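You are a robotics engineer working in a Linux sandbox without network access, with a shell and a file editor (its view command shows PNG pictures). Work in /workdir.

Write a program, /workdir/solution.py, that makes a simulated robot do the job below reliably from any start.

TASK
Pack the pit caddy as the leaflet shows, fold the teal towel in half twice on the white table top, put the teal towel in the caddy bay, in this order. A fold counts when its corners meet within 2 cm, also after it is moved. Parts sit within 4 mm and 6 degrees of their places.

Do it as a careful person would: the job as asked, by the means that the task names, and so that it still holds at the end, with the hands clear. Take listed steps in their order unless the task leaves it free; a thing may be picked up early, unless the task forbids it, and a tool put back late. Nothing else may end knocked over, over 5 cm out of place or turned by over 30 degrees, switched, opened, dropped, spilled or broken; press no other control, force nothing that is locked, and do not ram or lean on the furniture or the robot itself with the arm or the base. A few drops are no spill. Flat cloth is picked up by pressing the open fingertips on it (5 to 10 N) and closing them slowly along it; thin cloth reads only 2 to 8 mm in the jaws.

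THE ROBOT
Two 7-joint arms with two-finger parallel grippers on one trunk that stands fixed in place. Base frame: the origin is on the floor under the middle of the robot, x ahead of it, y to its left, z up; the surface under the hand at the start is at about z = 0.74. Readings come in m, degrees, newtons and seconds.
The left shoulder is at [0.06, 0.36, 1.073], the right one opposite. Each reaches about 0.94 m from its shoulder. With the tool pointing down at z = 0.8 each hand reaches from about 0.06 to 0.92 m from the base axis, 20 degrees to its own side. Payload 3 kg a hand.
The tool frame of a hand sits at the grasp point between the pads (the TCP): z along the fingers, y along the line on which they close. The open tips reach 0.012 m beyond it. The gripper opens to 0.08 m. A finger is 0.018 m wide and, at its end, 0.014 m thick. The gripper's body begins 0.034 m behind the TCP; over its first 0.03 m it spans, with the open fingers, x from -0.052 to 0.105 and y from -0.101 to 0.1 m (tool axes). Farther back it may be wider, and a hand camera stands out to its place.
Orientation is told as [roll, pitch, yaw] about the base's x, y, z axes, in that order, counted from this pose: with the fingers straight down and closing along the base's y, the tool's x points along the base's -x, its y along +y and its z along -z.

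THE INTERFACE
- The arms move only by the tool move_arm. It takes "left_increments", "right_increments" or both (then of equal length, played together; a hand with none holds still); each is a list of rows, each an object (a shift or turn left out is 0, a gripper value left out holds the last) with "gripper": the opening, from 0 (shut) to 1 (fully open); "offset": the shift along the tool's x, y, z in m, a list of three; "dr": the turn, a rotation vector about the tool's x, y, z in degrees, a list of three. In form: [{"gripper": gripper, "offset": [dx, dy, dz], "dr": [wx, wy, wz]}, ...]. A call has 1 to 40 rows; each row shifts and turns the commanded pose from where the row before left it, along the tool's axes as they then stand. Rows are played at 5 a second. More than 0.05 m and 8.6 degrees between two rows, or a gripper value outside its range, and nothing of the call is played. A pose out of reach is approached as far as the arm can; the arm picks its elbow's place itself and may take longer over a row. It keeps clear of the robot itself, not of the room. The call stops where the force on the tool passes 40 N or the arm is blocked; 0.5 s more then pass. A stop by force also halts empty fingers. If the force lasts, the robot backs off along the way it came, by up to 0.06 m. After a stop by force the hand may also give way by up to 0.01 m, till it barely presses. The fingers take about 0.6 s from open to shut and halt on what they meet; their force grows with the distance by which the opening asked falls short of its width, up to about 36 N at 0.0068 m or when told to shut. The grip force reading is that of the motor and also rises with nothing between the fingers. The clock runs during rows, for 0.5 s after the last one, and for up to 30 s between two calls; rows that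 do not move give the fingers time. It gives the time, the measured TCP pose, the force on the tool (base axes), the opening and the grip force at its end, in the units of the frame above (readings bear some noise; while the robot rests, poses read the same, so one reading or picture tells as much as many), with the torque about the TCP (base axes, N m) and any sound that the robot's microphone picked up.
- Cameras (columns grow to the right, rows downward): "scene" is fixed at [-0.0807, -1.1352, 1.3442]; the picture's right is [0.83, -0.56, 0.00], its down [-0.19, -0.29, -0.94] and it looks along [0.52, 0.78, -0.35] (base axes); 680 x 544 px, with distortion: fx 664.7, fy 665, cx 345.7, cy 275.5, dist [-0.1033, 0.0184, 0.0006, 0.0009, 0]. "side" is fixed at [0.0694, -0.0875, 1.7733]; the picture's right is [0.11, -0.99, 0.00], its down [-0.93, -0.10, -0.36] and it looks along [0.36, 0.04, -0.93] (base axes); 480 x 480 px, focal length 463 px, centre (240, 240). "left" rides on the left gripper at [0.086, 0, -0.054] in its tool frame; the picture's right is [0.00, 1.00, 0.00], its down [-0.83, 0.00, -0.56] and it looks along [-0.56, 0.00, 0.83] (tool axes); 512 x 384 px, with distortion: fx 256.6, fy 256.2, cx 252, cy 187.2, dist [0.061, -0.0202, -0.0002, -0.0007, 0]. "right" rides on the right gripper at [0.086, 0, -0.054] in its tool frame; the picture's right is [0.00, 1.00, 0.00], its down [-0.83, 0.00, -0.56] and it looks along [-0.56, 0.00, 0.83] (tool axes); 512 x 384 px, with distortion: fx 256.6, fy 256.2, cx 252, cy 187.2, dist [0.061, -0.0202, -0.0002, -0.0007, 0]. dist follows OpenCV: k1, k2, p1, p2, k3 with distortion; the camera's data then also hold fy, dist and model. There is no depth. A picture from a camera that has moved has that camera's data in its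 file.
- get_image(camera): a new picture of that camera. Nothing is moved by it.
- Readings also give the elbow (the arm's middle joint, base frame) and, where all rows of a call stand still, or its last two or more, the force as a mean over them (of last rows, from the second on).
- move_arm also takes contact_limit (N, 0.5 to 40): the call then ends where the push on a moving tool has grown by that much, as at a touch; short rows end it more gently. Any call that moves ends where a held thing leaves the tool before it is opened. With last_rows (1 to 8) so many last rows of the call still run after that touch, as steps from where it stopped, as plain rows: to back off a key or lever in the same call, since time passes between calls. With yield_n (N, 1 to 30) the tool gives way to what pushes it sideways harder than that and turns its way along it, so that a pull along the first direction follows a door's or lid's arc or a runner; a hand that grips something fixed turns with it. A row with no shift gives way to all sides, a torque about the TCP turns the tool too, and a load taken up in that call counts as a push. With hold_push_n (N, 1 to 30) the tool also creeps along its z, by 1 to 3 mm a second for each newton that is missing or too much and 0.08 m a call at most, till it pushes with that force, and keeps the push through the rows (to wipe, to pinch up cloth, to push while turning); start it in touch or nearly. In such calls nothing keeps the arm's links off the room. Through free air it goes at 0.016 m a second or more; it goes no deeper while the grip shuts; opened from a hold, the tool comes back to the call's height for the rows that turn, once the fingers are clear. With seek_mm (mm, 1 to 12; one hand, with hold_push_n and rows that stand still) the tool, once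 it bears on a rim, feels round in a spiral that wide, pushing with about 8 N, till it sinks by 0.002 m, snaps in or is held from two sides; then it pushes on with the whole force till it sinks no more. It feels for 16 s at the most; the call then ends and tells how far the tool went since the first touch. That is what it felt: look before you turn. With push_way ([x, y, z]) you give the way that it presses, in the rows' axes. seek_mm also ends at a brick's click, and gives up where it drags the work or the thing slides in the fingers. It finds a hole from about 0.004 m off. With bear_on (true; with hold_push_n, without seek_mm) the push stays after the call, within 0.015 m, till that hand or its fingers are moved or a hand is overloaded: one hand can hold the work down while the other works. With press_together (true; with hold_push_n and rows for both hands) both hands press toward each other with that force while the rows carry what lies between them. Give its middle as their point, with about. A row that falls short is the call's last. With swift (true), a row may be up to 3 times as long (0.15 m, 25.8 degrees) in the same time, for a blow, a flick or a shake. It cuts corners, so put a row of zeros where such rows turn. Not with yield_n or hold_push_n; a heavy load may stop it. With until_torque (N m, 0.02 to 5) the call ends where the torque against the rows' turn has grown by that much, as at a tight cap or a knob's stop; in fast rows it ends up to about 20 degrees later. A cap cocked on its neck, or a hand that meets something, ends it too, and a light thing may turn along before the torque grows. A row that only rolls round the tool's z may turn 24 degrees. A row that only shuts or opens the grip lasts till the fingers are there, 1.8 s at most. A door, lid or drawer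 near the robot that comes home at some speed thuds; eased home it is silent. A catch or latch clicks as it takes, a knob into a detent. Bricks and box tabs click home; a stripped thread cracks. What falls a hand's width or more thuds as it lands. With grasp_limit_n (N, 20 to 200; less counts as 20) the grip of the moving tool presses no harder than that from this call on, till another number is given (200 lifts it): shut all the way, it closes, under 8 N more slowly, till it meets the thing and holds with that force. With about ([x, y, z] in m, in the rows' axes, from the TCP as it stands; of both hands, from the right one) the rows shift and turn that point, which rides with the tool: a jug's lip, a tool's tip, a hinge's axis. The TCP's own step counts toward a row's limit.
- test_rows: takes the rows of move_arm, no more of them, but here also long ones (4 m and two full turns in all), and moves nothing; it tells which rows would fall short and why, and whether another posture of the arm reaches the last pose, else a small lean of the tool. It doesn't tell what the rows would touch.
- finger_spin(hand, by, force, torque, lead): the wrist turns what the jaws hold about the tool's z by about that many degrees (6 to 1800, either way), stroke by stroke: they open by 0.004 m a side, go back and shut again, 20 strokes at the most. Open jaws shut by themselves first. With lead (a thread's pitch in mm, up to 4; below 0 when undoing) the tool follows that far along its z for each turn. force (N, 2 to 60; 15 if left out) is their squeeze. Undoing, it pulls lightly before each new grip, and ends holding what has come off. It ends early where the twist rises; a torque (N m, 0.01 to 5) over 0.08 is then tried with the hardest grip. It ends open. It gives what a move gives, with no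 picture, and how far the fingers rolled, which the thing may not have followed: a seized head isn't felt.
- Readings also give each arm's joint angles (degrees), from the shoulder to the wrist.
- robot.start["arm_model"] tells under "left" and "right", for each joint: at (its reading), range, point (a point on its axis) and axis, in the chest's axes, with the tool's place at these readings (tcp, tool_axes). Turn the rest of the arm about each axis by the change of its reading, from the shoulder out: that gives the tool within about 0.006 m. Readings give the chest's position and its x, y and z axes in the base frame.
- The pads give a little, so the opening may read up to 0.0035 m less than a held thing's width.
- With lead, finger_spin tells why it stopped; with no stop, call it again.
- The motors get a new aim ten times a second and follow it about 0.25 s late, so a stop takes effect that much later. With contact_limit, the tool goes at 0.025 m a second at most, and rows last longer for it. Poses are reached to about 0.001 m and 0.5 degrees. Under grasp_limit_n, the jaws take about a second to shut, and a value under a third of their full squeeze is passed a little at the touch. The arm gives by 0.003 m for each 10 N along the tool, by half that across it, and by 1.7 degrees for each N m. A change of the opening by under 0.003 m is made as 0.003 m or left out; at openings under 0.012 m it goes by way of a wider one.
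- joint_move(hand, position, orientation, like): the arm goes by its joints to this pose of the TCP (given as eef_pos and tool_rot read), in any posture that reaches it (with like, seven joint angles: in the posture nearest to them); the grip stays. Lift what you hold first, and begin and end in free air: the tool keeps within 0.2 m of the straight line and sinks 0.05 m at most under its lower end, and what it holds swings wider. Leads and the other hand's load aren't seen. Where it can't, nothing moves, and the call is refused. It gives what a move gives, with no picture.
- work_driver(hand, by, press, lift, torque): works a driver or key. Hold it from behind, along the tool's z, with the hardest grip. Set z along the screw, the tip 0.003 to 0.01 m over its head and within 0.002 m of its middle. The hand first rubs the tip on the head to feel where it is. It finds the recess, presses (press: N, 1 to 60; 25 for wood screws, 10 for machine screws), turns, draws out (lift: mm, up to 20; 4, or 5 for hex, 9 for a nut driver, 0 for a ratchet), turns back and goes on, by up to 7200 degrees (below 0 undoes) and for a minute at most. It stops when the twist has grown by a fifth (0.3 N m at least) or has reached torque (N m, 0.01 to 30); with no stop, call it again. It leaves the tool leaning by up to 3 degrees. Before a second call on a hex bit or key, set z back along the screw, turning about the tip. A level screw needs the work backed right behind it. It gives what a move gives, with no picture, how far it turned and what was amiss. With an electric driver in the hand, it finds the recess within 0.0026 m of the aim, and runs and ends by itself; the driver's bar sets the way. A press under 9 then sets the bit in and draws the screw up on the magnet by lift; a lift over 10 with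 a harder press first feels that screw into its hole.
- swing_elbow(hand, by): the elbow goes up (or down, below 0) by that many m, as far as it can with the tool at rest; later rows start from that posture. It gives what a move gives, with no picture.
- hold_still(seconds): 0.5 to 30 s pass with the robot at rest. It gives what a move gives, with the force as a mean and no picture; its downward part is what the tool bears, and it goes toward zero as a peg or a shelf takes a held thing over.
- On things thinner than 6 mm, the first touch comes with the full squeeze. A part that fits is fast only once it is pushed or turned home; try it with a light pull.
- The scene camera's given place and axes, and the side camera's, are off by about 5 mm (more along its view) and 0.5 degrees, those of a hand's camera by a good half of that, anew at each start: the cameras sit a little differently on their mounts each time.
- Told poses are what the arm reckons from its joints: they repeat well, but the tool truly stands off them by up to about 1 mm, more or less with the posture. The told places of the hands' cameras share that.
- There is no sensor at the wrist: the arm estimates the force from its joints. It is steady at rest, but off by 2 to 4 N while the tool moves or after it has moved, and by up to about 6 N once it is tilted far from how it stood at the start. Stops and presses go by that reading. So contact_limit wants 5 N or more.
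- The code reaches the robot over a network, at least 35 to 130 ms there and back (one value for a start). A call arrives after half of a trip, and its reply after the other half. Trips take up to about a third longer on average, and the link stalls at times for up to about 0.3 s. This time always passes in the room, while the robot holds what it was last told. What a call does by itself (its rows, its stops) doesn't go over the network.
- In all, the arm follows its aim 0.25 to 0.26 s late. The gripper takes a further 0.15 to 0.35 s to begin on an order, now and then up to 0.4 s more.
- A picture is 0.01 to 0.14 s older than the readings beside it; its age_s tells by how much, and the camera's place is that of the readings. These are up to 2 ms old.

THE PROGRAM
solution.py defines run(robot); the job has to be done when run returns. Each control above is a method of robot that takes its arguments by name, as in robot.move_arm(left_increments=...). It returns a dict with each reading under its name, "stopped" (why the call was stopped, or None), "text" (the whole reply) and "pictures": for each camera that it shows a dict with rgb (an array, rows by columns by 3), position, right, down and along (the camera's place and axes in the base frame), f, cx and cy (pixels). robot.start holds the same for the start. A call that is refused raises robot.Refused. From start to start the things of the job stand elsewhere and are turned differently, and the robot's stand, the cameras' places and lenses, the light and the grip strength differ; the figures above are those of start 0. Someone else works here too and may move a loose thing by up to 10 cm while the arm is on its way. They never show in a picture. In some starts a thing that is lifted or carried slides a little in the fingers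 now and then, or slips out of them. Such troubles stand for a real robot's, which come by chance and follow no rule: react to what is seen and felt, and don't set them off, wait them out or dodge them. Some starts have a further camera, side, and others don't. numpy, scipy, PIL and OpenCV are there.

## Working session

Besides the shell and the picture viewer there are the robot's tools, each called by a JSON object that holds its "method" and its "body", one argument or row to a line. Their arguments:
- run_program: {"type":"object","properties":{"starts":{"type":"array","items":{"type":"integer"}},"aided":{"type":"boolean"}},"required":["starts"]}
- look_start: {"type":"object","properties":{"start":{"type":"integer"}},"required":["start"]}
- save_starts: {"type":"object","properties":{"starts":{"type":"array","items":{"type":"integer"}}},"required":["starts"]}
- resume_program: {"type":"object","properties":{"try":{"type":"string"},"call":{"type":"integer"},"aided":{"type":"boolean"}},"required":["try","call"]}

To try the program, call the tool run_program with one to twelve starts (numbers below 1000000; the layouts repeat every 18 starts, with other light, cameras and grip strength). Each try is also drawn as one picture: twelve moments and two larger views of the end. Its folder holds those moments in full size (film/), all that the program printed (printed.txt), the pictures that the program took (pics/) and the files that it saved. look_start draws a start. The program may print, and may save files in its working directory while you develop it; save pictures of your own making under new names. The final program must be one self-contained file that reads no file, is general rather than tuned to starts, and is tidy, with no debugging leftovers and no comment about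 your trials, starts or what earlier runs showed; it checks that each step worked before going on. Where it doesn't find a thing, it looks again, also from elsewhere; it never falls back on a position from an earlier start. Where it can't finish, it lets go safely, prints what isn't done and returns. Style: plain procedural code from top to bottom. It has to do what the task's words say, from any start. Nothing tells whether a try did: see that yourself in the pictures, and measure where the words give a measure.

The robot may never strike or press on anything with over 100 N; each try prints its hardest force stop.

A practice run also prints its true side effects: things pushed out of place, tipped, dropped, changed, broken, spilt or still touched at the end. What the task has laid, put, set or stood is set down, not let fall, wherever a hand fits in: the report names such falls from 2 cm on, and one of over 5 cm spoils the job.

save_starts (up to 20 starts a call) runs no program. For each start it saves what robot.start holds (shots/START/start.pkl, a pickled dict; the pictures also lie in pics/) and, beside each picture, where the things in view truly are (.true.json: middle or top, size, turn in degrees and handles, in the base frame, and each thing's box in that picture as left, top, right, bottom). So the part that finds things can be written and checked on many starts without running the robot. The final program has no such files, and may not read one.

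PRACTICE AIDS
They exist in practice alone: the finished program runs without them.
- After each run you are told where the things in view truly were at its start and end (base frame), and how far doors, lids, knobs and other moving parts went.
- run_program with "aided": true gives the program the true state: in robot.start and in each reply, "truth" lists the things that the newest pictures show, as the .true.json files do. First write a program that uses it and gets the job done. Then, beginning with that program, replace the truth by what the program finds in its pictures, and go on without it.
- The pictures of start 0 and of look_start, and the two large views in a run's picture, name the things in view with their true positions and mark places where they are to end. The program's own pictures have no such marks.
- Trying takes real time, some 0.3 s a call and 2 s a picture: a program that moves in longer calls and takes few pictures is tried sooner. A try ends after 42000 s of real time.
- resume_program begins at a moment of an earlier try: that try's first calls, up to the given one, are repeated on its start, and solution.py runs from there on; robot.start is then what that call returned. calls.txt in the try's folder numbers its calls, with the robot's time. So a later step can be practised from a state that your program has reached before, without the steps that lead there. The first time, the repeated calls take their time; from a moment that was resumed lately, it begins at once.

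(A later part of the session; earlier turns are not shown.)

```bash
cd /workdir; awk '$1>=60 && $1<=190' runs/103_start83/log.txt | grep -v "in_reach\|short:" | cut -c1-250 | head -130
```

```text
  61  100.1   move None [] [l, [0.5541 0.3677 0.7773], [ 0.2  0.  -0.1], 0.0566]
  61  105.0  insert -> [True, <dark wheel [-13.4  -0.1  16.6] z[35.4  0.3] y1 s0.83>] 
  62  106.5  set_jaws  left 0.0636 -> 0.0636 
  65  109.1  refit_caddy [view65l] [0.4597 0.2795 0.0386] -> [[0.46   0.2792 0.0166], 1] 
  65  109.1  sits_in -> True 
  65  109.1 fill_seat -> None cpu5.2
  65  109.1 > fill_seat  seat(dark wheel 0.029)
  68  114.5   refit_caddy [view68l] [0.46   0.2792 0.0166] -> [[ 0.4618  0.2801 -0.0533], 0.9765] 
  71  120.7  survey  -> None 2 [<dark wheel [437.9  91.  740. ] z[0. 0.] y-0 s0.94>, <dark wheel [605.7  95.3 740. ] z[0. 0.] y-0 s0.93>, <dark wheel [385.8  12.1 740. ] z[0. 0.] y-0 s0.91>, <blue pack [658.5  -1.6 740. ] z[0. 0.] y101 s0.80>, <blue 
  72  127.1  plan_transfer -> None 
  72  127.1  plan_transfer -> None 
  72  127.1  plan_transfer -> None 
  72  127.1  > shift  <dark wheel [437.9  91.  740. ] z[0. 0.] y-0 s0.94> 0.02
  75  128.7   plan_transfer -> [[  0.4379   0.091    0.761    0.       0.     -60.0244], <dark wheel [ 401.8 -270.8  740. ] z[0. 0.] y60 s0.94>, 0.154] 
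  75  128.7   > pick_up  left <dark wheel [437.9  91.  740. ] z[0. 0.] y-0 s0.94> [  0.4379   0.091    0.761    0.       0.     -60.0244] 0.154
  77  132.5    likeness [view77l] <dark wheel [437.3  90.2 740. ] z[0. 0.] y-0 s0.94> 0.9982
  77  132.5    nothing_moved -> True 
  79  134.5    likeness [view79l] <dark wheel [436.9  90.3 740. ] z[0. 0.] y-0 s0.94> 1
  80  134.5    move None [] [l, [0.4364 0.0906 0.7609], [ 0.1 -1.1  0.2], 0.0757]
  81  142.0    set_jaws  left 0 -> 0.0573 
  84  144.6   pick_up -> <dark wheel [-0.4 -0.  20.9] z[0.  0.2] y120 s0.94> 
  84  144.6   > set_down  left <dark wheel [-0.4 -0.  20.9] z[0.  0.2] y120 s0.94> <dark wheel [ 401.8 -270.8  740. ] z[0. 0.] y60 s0.94> 0.154
  87  148.6    check_grip view87l left <dark wheel [-0.4 -0.  20.9] z[0.  0.2] y120 s0.94> -> <dark wheel [ 0.8 -0.5 20.2] z[0.  0.2] y120 s0.94> 
  89  150.6    STOP stopped in row 1 (left hand): touch; the commanded pose now lies on the row's line, as far along as the tool got [] [l, [ 0.4021 -0.2704  0.761 ], [ 0.7 -1.6  0.2], 0.0573]
  90  153.7    set_jaws  left 0.0643 -> 0.0644 
  92  156.2   set_down -> None 
  92  156.2  shift -> True 
  92  156.2 fill_seat -> None cpu5.6
  92  156.2 > fill_seat  seat(dark wheel 0.029)
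  95  160.2   refit_caddy [view95l] [ 0.4618  0.2801 -0.0533] -> [[ 0.4616  0.2802 -0.0323], 0.9934] 
  98  166.6  survey  -> None 2 [<dark wheel [605.6  95.2 740. ] z[0. 0.] y-0 s0.91>, <dark wheel [385.4  12.1 740. ] z[0. 0.] y-0 s0.91>, <dark wheel [ 403.8 -269.1  740. ] z[0. 0.] y-0 s0.86>, <blue pack [658.7  -1.5 740. ] z[0. 0.] y101 s0.78>, <bl
  99  173.1  plan_transfer -> None 
  99  173.1  plan_transfer -> None 
 101  173.1  plan_transfer -> [[   0.4038   -0.2691    0.761     0.       38.     -180.0369], <dark wheel [555.7 368.1 769. ] z[0. 0.] y120>, 0.154] 
 101  173.1  > pick_up  left <dark wheel [ 403.8 -269.1  740. ] z[0. 0.] y-0 s0.86> [   0.4038   -0.2691    0.761     0.       38.     -180.0369] 0.154
 105  181.8   likeness [view105l] <dark wheel [ 401.1 -270.6  740. ] z[0. 0.] y-0 s0.86> 1
 105  181.8   nothing_moved -> True 
 107  183.9   likeness [view107l] <dark wheel [ 401.5 -270.5  740. ] z[0. 0.] y-0 s0.86> 1
 108  183.9   move None [] [l, [ 0.4022 -0.2692  0.7601], [ 0.4  0.2 -0.5], 0.076]
 109  191.5   set_jaws  left 0 -> 0.0573 
 112  195.0  pick_up -> <dark wheel [-12.7  -0.   15.6] z[35.4 -0.1] y-0 s0.86> 
 112  195.0  > insert  <dark wheel [-12.7  -0.   15.6] z[35.4 -0.1] y-0 s0.86> seat(dark wheel 0.029) <dark wheel [555.7 368.1 769. ] z[0. 0.] y120> 0.154
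 115  199.9   check_grip view115l left <dark wheel [-12.7  -0.   15.6] z[35.4 -0.1] y-0 s0.86> -> <dark wheel [-11.8   0.4  16.1] z[35.4 -0.1] y-0 s0.86> 
 115  199.9   refit_caddy [view115l] [ 0.4616  0.2802 -0.0323] -> [[0.4633 0.2796 0.0145], 0.9048] 
 117  201.0   check_grip view117l left <dark wheel [-11.8   0.4  16.1] z[35.4 -0.1] y-0 s0.86> -> <dark wheel [-11.9  -0.1  16.1] z[35.4 -0.1] y-0 s0.86> 
 117  201.0   refit_caddy [view117l] [0.4633 0.2796 0.0145] -> [[0.4635 0.2795 0.0496], 0.878] 
 119  202.1   STOP stopped in row 1 (left hand): touch; the commanded pose now lies on the row's line, as far along as the tool got [] [l, [0.5568 0.367  0.8725], [-0.5 -0.4 -0.2], 0.0573]
 120  203.5   STOP stopped in row 1 (left hand): touch; the commanded pose now lies on the row's line, as far along as the tool got [] [l, [0.5568 0.367  0.8725], [ 0.1 -0.4 -0.8], 0.0573]
 122  205.6   check_grip view122l left <dark wheel [-11.9  -0.1  16.1] z[35.4 -0.1] y-0 s0.86> -> <dark wheel [-12.   -0.1  16.4] z[35.4 -0.1] y-0 s0.86> 
 122  205.6   refit_caddy [view122l] [0.4635 0.2795 0.0496] -> [[0.4633 0.2796 0.0179], 0.881] 
 124  206.7   check_grip view124l left <dark wheel [-12.   -0.1  16.4] z[35.4 -0.1] y-0 s0.86> -> <dark wheel [-11.9  -0.1  15.9] z[35.4 -0.1] y-0 s0.86> 
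 124  206.7   refit_caddy [view124l] [0.4633 0.2796 0.0179] -> [[0.4634 0.2794 0.0413], 0.878] 
 126  207.8   STOP stopped in row 1 (left hand): touch; the commanded pose now lies on the row's line, as far along as the tool got [] [l, [0.557  0.3671 0.8725], [-0.5 -1.2 -0.2], 0.0573]
 127  209.2   STOP stopped in row 1 (left hand): touch; the commanded pose now lies on the row's line, as far along as the tool got [] [l, [0.5568 0.3671 0.8722], [-0.6 -1.2 -0.7], 0.0573]
 129  211.4   check_grip view129l left <dark wheel [-11.9  -0.1  15.9] z[35.4 -0.1] y-0 s0.86> -> <dark wheel [-11.9  -0.1  16.3] z[35.4 -0.1] y-0 s0.86> 
 129  211.4   refit_caddy [view129l] [0.4634 0.2794 0.0413] -> [[ 0.4635  0.2796 -0.0019], 0.881] 
 131  212.4   check_grip view131l left <dark wheel [-11.9  -0.1  16.3] z[35.4 -0.1] y-0 s0.86> -> <dark wheel [-11.9  -0.1  16. ] z[35.4 -0.1] y-0 s0.86> 
 131  212.4   refit_caddy [view131l] [ 0.4635  0.2796 -0.0019] -> [[0.4638 0.2797 0.0323], 0.878] 
 133  213.5   STOP stopped in row 1 (left hand): touch; the commanded pose now lies on the row's line, as far along as the tool got [] [l, [0.5601 0.3681 0.873 ], [-0.2 -1.  -0.3], 0.0569]
 134  214.9   STOP stopped in row 1 (left hand): touch; the commanded pose now lies on the row's line, as far along as the tool got [] [l, [0.5599 0.368  0.873 ], [-0.5 -0.8 -0.1], 0.0569]
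 136  217.1   check_grip view136l left <dark wheel [-11.9  -0.1  16. ] z[35.4 -0.1] y-0 s0.86> -> <dark wheel [-12.3  -0.1  16.2] z[35.4 -0.1] y-0 s0.86> 
 136  217.1   refit_caddy [view136l] [0.4638 0.2797 0.0323] -> [[ 0.4639  0.2796 -0.0151], 0.881] 
 138  218.2   check_grip view138l left <dark wheel [-12.3  -0.1  16.2] z[35.4 -0.1] y-0 s0.86> -> <dark wheel [-12.1  -0.1  15.7] z[35.4 -0.1] y-0 s0.86> 
 138  218.2   refit_caddy [view138l] [ 0.4639  0.2796 -0.0151] -> [[0.4635 0.2791 0.0128], 0.878] 
 140  219.2   STOP stopped in row 1 (left hand): touch; the commanded pose now lies on the row's line, as far along as the tool got [] [l, [0.5562 0.367  0.8713], [-0.7 -0.6  0.6], 0.0569]
 141  220.6   STOP stopped in row 1 (left hand): touch; the commanded pose now lies on the row's line, as far along as the tool got [] [l, [0.5561 0.3669 0.8712], [-0.7 -0.5  0.6], 0.0569]
 143  222.7   check_grip view143l left <dark wheel [-12.1  -0.1  15.7] z[35.4 -0.1] y-0 s0.86> -> <dark wheel [-12.2  -0.1  16.5] z[35.4 -0.1] y-0 s0.86> 
 143  222.7   refit_caddy [view143l] [0.4635 0.2791 0.0128] -> [[0.4637 0.2795 0.0087], 0.881] 
 145  223.8   check_grip view145l left <dark wheel [-12.2  -0.1  16.5] z[35.4 -0.1] y-0 s0.86> -> <dark wheel [-12.1  -0.1  16. ] z[35.4 -0.1] y-0 s0.86> 
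 145  223.8   refit_caddy [view145l] [0.4637 0.2795 0.0087] -> [[ 0.4636  0.2795 -0.0065], 0.878] 
 147  224.8   STOP stopped in row 1 (left hand): touch; the commanded pose now lies on the row's line, as far along as the tool got [] [l, [0.5576 0.3686 0.8727], [-0.3 -0.9  0. ], 0.0569]
 148  226.3   STOP stopped in row 1 (left hand): touch; the commanded pose now lies on the row's line, as far along as the tool got [] [l, [0.5574 0.3686 0.8725], [ 0.2 -1.2  0. ], 0.0569]
 150  228.4   check_grip view150l left <dark wheel [-12.1  -0.1  16. ] z[35.4 -0.1] y-0 s0.86> -> <dark wheel [-12.2  -0.1  16.2] z[35.4 -0.1] y-0 s0.86> 
 150  228.4   refit_caddy [view150l] [ 0.4636  0.2795 -0.0065] -> [[0.4632 0.2795 0.0112], 0.881] 
 152  229.5   check_grip view152l left <dark wheel [-12.2  -0.1  16.2] z[35.4 -0.1] y-0 s0.86> -> <dark wheel [-12.2  -0.1  16.1] z[35.4 -0.1] y-0 s0.86> 
 152  229.5   refit_caddy [view152l] [0.4632 0.2795 0.0112] -> [[0.4637 0.2794 0.0451], 0.878] 
 154  230.6   STOP stopped in row 1 (left hand): touch; the commanded pose now lies on the row's line, as far along as the tool got [] [l, [0.5579 0.3662 0.8714], [-0.3 -1.2  1. ], 0.0566]
 155  232.0   STOP stopped in row 1 (left hand): touch; the commanded pose now lies on the row's line, as far along as the tool got [] [l, [0.5577 0.3662 0.8713], [-0.4 -0.6  0.8], 0.0566]
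 155  233.2  insert -> [False, <dark wheel [-12.2  -0.1  16.1] z[35.4 -0.1] y-0 s0.86>] cpu1.3
 155  233.2  > set_down  left <dark wheel [-12.2  -0.1  16.1] z[35.4 -0.1] y-0 s0.86> <dark wheel [ 403.8 -269.1  740. ] z[0. 0.] y-0 s0.86> 0.154
 158  238.5   check_grip view158l left <dark wheel [-12.2  -0.1  16.1] z[35.4 -0.1] y-0 s0.86> -> <dark wheel [-9.7 -0.  17.4] z[35.4 -0.1] y-0 s0.86> 
 160  240.5   STOP stopped in row 1 (left hand): touch; the commanded pose now lies on the row's line, as far along as the tool got [] [l, [ 0.4004 -0.269   0.7598], [ 1.  -0.3 -0.7], 0.0566]
 161  243.5   set_jaws  left 0.0636 -> 0.0636 
 163  246.0  set_down -> None 
 163  246.0 fill_seat -> None cpu7.9
 163  246.0 > fill_seat  seat(dark wheel 0.029)
 167  253.9   refit_caddy [view167l] [0.4637 0.2794 0.0451] -> [[ 0.462   0.2801 -0.0792], 0.9769] 
 170  260.4  survey  -> None 2 [<dark wheel [605.7  95.2 740. ] z[0. 0.] y-0 s0.92>, <dark wheel [385.6  12.2 740. ] z[0. 0.] y-0 s0.91>, <dark wheel [ 405.3 -267.6  740. ] z[0. 0.] y-0 s0.84>, <blue pack [662.2   0.1 740. ] z[0. 0.] y99 s0.74>, <blu
 171  263.2  plan_transfer -> None 
 171  263.2  plan_transfer -> None 
 173  263.2  plan_transfer -> [[   0.4053   -0.2676    0.761     0.       38.     -180.039 ], <dark wheel [556.1 368.  769. ] z[0. 0.] y120>, 0.154] 
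 173  263.2  > pick_up  left <dark wheel [ 405.3 -267.6  740. ] z[0. 0.] y-0 s0.84> [   0.4053   -0.2676    0.761     0.       38.     -180.039 ] 0.154
 177  271.8   likeness [view177l] <dark wheel [ 402.6 -269.3  740. ] z[0. 0.] y-0 s0.84> 1
 177  271.8    likeness [view177l] <blue pack [430.7 -98.8 740. ] z[0. 0.] y49 s0.59> 0.4037
 177  271.8   nothing_moved -> True 
 179  274.0   likeness [view179l] <dark wheel [ 402.9 -269.1  740. ] z[0. 0.] y-0 s0.84> 1
 180  274.0   move None [] [l, [ 0.4024 -0.2705  0.7603], [ 1.1  0.2 -0.5], 0.0757]
 181  282.6   set_jaws  left 0 -> 0.0566 
 184  285.3  pick_up -> <dark wheel [-11.7  -0.1  16.4] z[35.1 -0.1] y-0 s0.84> 
 184  285.3  > insert  <dark wheel [-11.7  -0.1  16.4] z[35.1 -0.1] y-0 s0.84> seat(dark wheel 0.029) <dark wheel [556.1 368.  769. ] z[0. 0.] y120> 0.154
 187  290.1   check_grip view187l left <dark wheel [-11.7  -0.1  16.4] z[35.1 -0.1] y-0 s0.84> -> <dark wheel [-11.4  -0.1  16.3] z[35.1 -0.1] y-0 s0.84> 
 187  290.1   refit_caddy [view187l] [ 0.462   0.2801 -0.0792] -> [[0.4635 0.2798 0.0262], 0.878] 
 189  291.2   check_grip view189l left <dark wheel [-11.4  -0.1  16.3] z[35.1 -0.1] y-0 s0.84> -> <dark wheel [-11.4  -0.1  16.3] z[35.1 -0.1] y-0 s0.84> 
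 189  291.2   refit_caddy [view189l] [0.4635 0.2798 0.0262] -> [[0.4637 0.2795 0.0382], 0.878] 
```

```bash
cd /workdir; awk '$1>=40 && $1<=61' runs/103_start83/log.txt | grep -v "in_reach\|short:" | cut -c1-220 | head -30; grep -h "STOP.*0\.87[0-9]*\]" runs/10[0-3]_*/log.txt | wc -l; for d in runs/09[6-9]_* runs/10[0-3]_*; do n=$(awk '/PACKED/{exit} /STOP.*0\.87[0-9 ]*\]/{c++} END{print c+0}' $d/log.txt); [ $n -gt 0 ] && echo $d $n; done; cat runs/103_start83/printed.txt
```

```text
  40   65.5  survey  -> None 2 [<dark wheel [438.   90.7 740. ] z[0. 0.] y-0 s0.92>, <dark wheel [605.5  95.4 740. ] z[0. 0.] y-0 s0.92>, <dark wheel [385.6  12.  740. ] z[0. 0.] y-0 s0.91>, <dark wheel [ 403.5 -268.5  7
  41   71.6  plan_transfer -> None 
  41   71.6  plan_transfer -> None 
  41   71.6  plan_transfer -> None 
  43   71.6  plan_transfer -> [[   0.4035   -0.2685    0.761     0.       38.     -180.04  ], <dark wheel [555.2 368.2 756. ] z[0. 0.] y90>, 0.154] 
  43   71.6  > pick_up  left <dark wheel [ 403.5 -268.5  740. ] z[0. 0.] y-0 s0.83> [   0.4035   -0.2685    0.761     0.       38.     -180.04  ] 0.154
  47   80.0   likeness [view47l] <dark wheel [ 400.7 -270.3  740. ] z[0. 0.] y-0 s0.83> 1
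  47   80.0   nothing_moved -> True 
  49   82.1   likeness [view49l] <dark wheel [ 400.8 -270.2  740. ] z[0. 0.] y-0 s0.83> 1
  50   82.1   move None [] [l, [ 0.4018 -0.2707  0.7616], [ 0.9 -0.4 -0.4], 0.076]
  51   89.7   set_jaws  left 0 -> 0.0566 
  54   93.1  pick_up -> <dark wheel [-13.7  -0.1  16.7] z[35.4  0.3] y1 s0.83> 
  54   93.1  > insert  <dark wheel [-13.7  -0.1  16.7] z[35.4  0.3] y1 s0.83> seat(dark wheel 0.004) <dark wheel [555.2 368.2 756. ] z[0. 0.] y90> 0.154
  57   98.0   check_grip view57l left <dark wheel [-13.7  -0.1  16.7] z[35.4  0.3] y1 s0.83> -> <dark wheel [-13.2  -0.1  16.8] z[35.4  0.3] y1 s0.83> 
  57   98.0   refit_caddy [view57l] [0.4613 0.28   0.098 ] -> [[0.4594 0.2796 0.0294], 1] 
  59   99.0   check_grip view59l left <dark wheel [-13.2  -0.1  16.8] z[35.4  0.3] y1 s0.83> -> <dark wheel [-13.4  -0.1  16.6] z[35.4  0.3] y1 s0.83> 
  59   99.0   refit_caddy [view59l] [0.4594 0.2796 0.0294] -> [[0.4597 0.2795 0.0386], 1] 
  61  100.1   move None [] [l, [0.5541 0.3677 0.7773], [ 0.2  0.  -0.1], 0.0566]
  61  105.0  insert -> [True, <dark wheel [-13.4  -0.1  16.6] z[35.4  0.3] y1 s0.83>] 
223
runs/096_start38 3
runs/096_start39 5
runs/096_start40 8
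runs/096_start42 10
runs/096_start43 1
runs/096_start44 1
runs/096_start45 2
runs/096_start46 2
runs/096_start49 1
runs/097_start50 2
runs/097_start51 8
runs/097_start52 2
runs/097_start53 8
runs/097_start54 2
runs/097_start55 73
runs/097_start56 1
runs/097_start57 1
runs/097_start60 1
runs/097_start61 7
runs/101_start62 1
runs/101_start63 1
runs/101_start67 7
runs/101_start69 1
runs/102_start71 34
runs/102_start72 1
runs/102_start74 2
runs/102_start75 6
runs/102_start76 6
runs/102_start77 1
runs/102_start78 2
runs/102_start79 8
runs/103_start80 2
runs/103_start81 3
runs/103_start82 1
runs/103_start83 166
runs/103_start84 1
runs/103_start85 3
runs/103_start86 1
Not done: a dark wheel could not be packed, so the rest of the caddy and the towel are left as they are
calls 1114 looks 277 filled 1
```

```bash
cd /workdir; cat src/b_cam.py | sed -n 1,189p
```

```text
# ---------------------------------------------------------------- cameras

def make_view(picture, mount=None):
    """A picture with its camera; mount corrects the told place of a hand's camera."""
    axes = unit([picture["right"], picture["down"], picture["along"]])
    view = {"at": np.array(picture["position"], float), "axes": axes, "raw": picture["rgb"],
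            "focal": np.array([picture["f"], picture.get("fy", picture["f"])], float),
            "centre": np.array([picture["cx"], picture["cy"]], float),
            "dist": np.array(picture.get("dist", np.zeros(5)), float), "maps": {}}
    if mount is not None:
        view.update(remounted(view, mount))
    rgb = picture["rgb"].astype(np.float32)
    some = rgb[::4, ::4].reshape(-1, 3)
    pale = some[np.ptp(some, axis=1) < 0.36 * some.max(axis=1)]
    pale = pale[pale.sum(axis=1) >= np.percentile(pale.sum(axis=1), 50)]
    view["rgb"] = rgb / np.maximum(np.median(pale, axis=0), 1.0)
    return view


def remounted(view, mount):
    """The camera shifted and turned along its own axes."""
    twist = Rotation.from_rotvec(mount[3:], degrees=True).as_matrix()
    return {**view, "at": view["at"] + mount[:3] @ view["axes"], "axes": twist.T @ view["axes"]}


def project(view, points):
    local = (np.asarray(points, float) - view["at"]) @ view["axes"].T
    flat = local[..., :2] / np.maximum(local[..., 2:], 1e-3)
    flat = np.clip(flat, -1.5, 1.5)
    x, y = flat[..., 0], flat[..., 1]
    k1, k2, p1, p2, k3 = view["dist"]
    r2 = x * x + y * y
    gain = 1 + r2 * (k1 + r2 * (k2 + r2 * k3))
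    bent = np.stack([x * gain + 2 * p1 * x * y + p2 * (r2 + 2 * x * x),
                     y * gain + 2 * p2 * x * y + p1 * (r2 + 2 * y * y)], -1)
    return bent * view["focal"] + view["centre"]


def sample(image, pixels):
    """Picture values between pixels; NaN outside the picture."""
    return ndimage.map_coordinates(image, [pixels[..., 1], pixels[..., 0]], order=1, cval=np.nan)


def ramp(value, low, high):
    return np.clip((value - low) / (high - low), 0.0, 1.0)


HUES = {"red": (0, 20), "yellow": (45, 17), "green": (130, 27), "teal": (176, 23),
        "blue": (220, 20), "purple": (272, 28)}


def layer(view, name):
    """How much each pixel looks like a colour, 'dark' or 'pale'; NaN where the fingers are."""
    maps, rgb = view["maps"], view["rgb"]
    if name in maps:
        return maps[name]
    if "hsv" not in maps:
        maps["hsv"] = cv2.cvtColor(cv2.GaussianBlur(rgb, (0, 0), 0.7), cv2.COLOR_RGB2HSV)
    hue, saturation, value = np.moveaxis(maps["hsv"], -1, 0)
    if name == "bright":
        result = rgb.mean(axis=2)
    elif name == "pale":
        result = rgb.min(axis=2)
    elif name == "strong":
        result = rgb.max(axis=2)
    elif name == "ruddy":
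        result = rgb[..., 0] - rgb[..., 1]
    elif name == "white":
        result = ramp(value, 0.3, 0.45) * ramp(saturation, 0.38, 0.24)
    elif name == "dark":
        result = ramp(value, 0.42, 0.25) * ramp(saturation * value, 0.14, 0.08)
    else:
        middle, spread = HUES[name]
        result = (ramp(np.abs(wrap(hue - middle)), spread * 1.3, spread * 0.8)
                  * ramp(saturation, 0.15, 0.28) * ramp(saturation * value, 0.03, 0.07))
    if "hidden" in view:
        result = np.where(view["hidden"], np.nan, result)
    maps[name] = result.astype(np.float32)
    return maps[name]


def fit_outline(views, outline, guess, leeway, reaches=(6, 4, 3, 2, 2)):
    """Fits a shape's parameters to the edges in the pictures.

    outline(parameters, view) lists the shape's edges as (pixels, a pixel on the side where
    the layer is higher, layer name, least step). Leeway is how far each parameter is expected
    to be off. Returns the parameters and the share of the visible outline that was met.
    """
    guess, leeway = np.array(guess, float), np.array(leeway, float)
    free = np.flatnonzero(leeway > 0)
    values, share = guess.copy(), 0.0

    def traced(parameters):
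        return np.vstack([edge[0] for view in views for edge in outline(parameters, view)])

    for reach in reaches:
        steps = np.arange(-reach - 1, reach + 1.01, 0.25)
        normals, offsets, strengths = [], [], []
        for view in views:
            for pixels, high_side, name, least in outline(values, view):
                normal = unit(np.gradient(pixels, axis=0))[:, ::-1] * [1, -1]
                normal *= np.sign(np.sum((high_side - pixels) * normal, axis=1, keepdims=True))
                profile = sample(layer(view, name), pixels[:, None] + steps[:, None] * normal[:, None])
                rise = profile[:, 8:] - profile[:, :-8]
                seen = np.isfinite(rise).all(axis=1)
                rise = np.nan_to_num(rise)
                peak = rise.max(axis=1, keepdims=True)
                near = np.abs(steps[4:-4] - steps[4:-4][rise.argmax(axis=1)][:, None]) <= 1.5
                weight = np.maximum(rise - 0.6 * peak, 0) * near + 1e-9
                normals.append(normal)
                offsets.append(weight @ steps[4:-4] / weight.sum(axis=1))
                strengths.append(np.where(seen & np.isfinite(least), peak[:, 0] / least, np.nan))
        normals, offsets, strengths = map(np.concatenate, (normals, offsets, strengths))
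        found = np.nan_to_num(strengths) >= 1
        if found.sum() < 8:
            return values, 0.0
        here = traced(values)
        slopes = np.stack([np.sum((traced(values + 0.01 * leeway * (np.arange(len(guess)) == k))
                                   - here) * normals, axis=1) / 0.01 for k in free], axis=1)
        drift = (values - guess)[free] / leeway[free]
        change = np.zeros(len(free))
        for tolerance in np.geomspace(reach, 0.6, 6):
            weight = found / (1 + ((offsets - slopes @ change) / tolerance) ** 2) ** 2
            change = np.linalg.solve(slopes.T * weight @ slopes + np.eye(len(free)),
                                     slopes.T * weight @ offsets - drift)
        values[free] += change * leeway[free]
        met = found & (np.abs(offsets - slopes @ change) < 1.2)
        share = met.sum() / max(np.isfinite(strengths).sum(), min(0.25 * len(met), 24))
    return values, share


# Edges of a finger's dark pad with the gripper open: from, to, and the way to the lighter side.
PAD_EDGES = (([0.0087, 0.043, 0.00926], [0.0087, 0.048, 0.00926], [0, 0, 1]),
             ([-0.00795, 0.043, -0.0062], [-0.00795, 0.047, -0.0062], [-1, 0, 0]),
             ([0.0087, 0.0493, 0.008], [0.0087, 0.0493, -0.0045], [0, 1, 0]),
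             ([0.005, 0.0479, -0.0062], [-0.007, 0.0479, -0.0062], [0, 1, 0]),
             ([-0.0077, 0.0395, -0.0045], [-0.0077, 0.0395, -0.001], [0, -1, 0]))


def find_mount(view, pose):
    """Where a hand's camera really sits, from where it sees the open fingers' pads."""
    axes = tool_axes(pose)
    edges = [(pose[:3] + segment(a, b, 10) * [1, side, 1] @ axes.T, axes @ np.multiply(way, [1, side, 1]) / 1000)
             for side in (-1, 1) for a, b, way in PAD_EDGES]
    points = np.vstack([line for line, _ in edges])
    ways = np.vstack([np.tile(way, (10, 1)) for _, way in edges])
    across = np.arange(-0.008, 0.0081, 0.001)
    shifts = lattice(across, across, np.arange(-0.012, 0.0121, 0.0015))
    moved = points - (shifts @ view["axes"])[:, None]
    level = np.log(layer(view, "bright") + 0.05)
    steps = sample(level, project(view, moved + ways)) - sample(level, project(view, moved - ways))
    best = shifts[np.nanmean(np.clip(steps, -0.7, 0.7), axis=1).argmax()]

    def outline(mount, _):
        camera = remounted(view, mount)
        return [(project(camera, line), project(camera, line + way), "bright", 0.08) for line, way in edges]

    return fit_outline([view], outline, np.r_[best, 0, 0, 0], [0.003, 0.003, 0.004, 0, 0, 0.4])


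def finger_mask(view, pose, width):
    """The pixels that a hand's own fingers cover."""
    mask = np.zeros(view["raw"].shape[:2], np.uint8)
    for side in (-1, 1):
        for block in (lattice([-0.01, 0.01], [-0.001, 0.016], [-0.008, 0.012]),
                      np.vstack([lattice([-0.011, 0.011], [0.005, 0.018], [-0.006]),
                                 lattice([-0.012, 0.012], [0.0, 0.028], [-0.03])]),
                      lattice([-0.012, 0.012], [-0.001, 0.028], [-0.05, -0.026])):
            corners = pose[:3] + (block + [0, width / 2, 0]) * [1, side, 1] @ tool_axes(pose).T
            cv2.fillConvexPoly(mask, cv2.convexHull(np.int32(project(view, corners))), 1)
    return mask > 0


def covered(view, clouds):
    """The view with the things that these clouds outline blanked out."""
    mask = np.uint8(view["hidden"])
    for cloud in clouds:
        cv2.fillConvexPoly(mask, cv2.convexHull(np.int32(project(view, cloud))), 1)
    return {**view, "hidden": mask > 0, "maps": {}}


def look(robot, hand):
    """A new view from a hand's camera."""
    view = make_view(robot.get_image(camera=hand)["pictures"][hand], state["mount"].get(hand))
    view["pose"] = state["pose"][hand].copy()
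    view["hidden"] = finger_mask(view, view["pose"], state["width"][hand])
    return view
```

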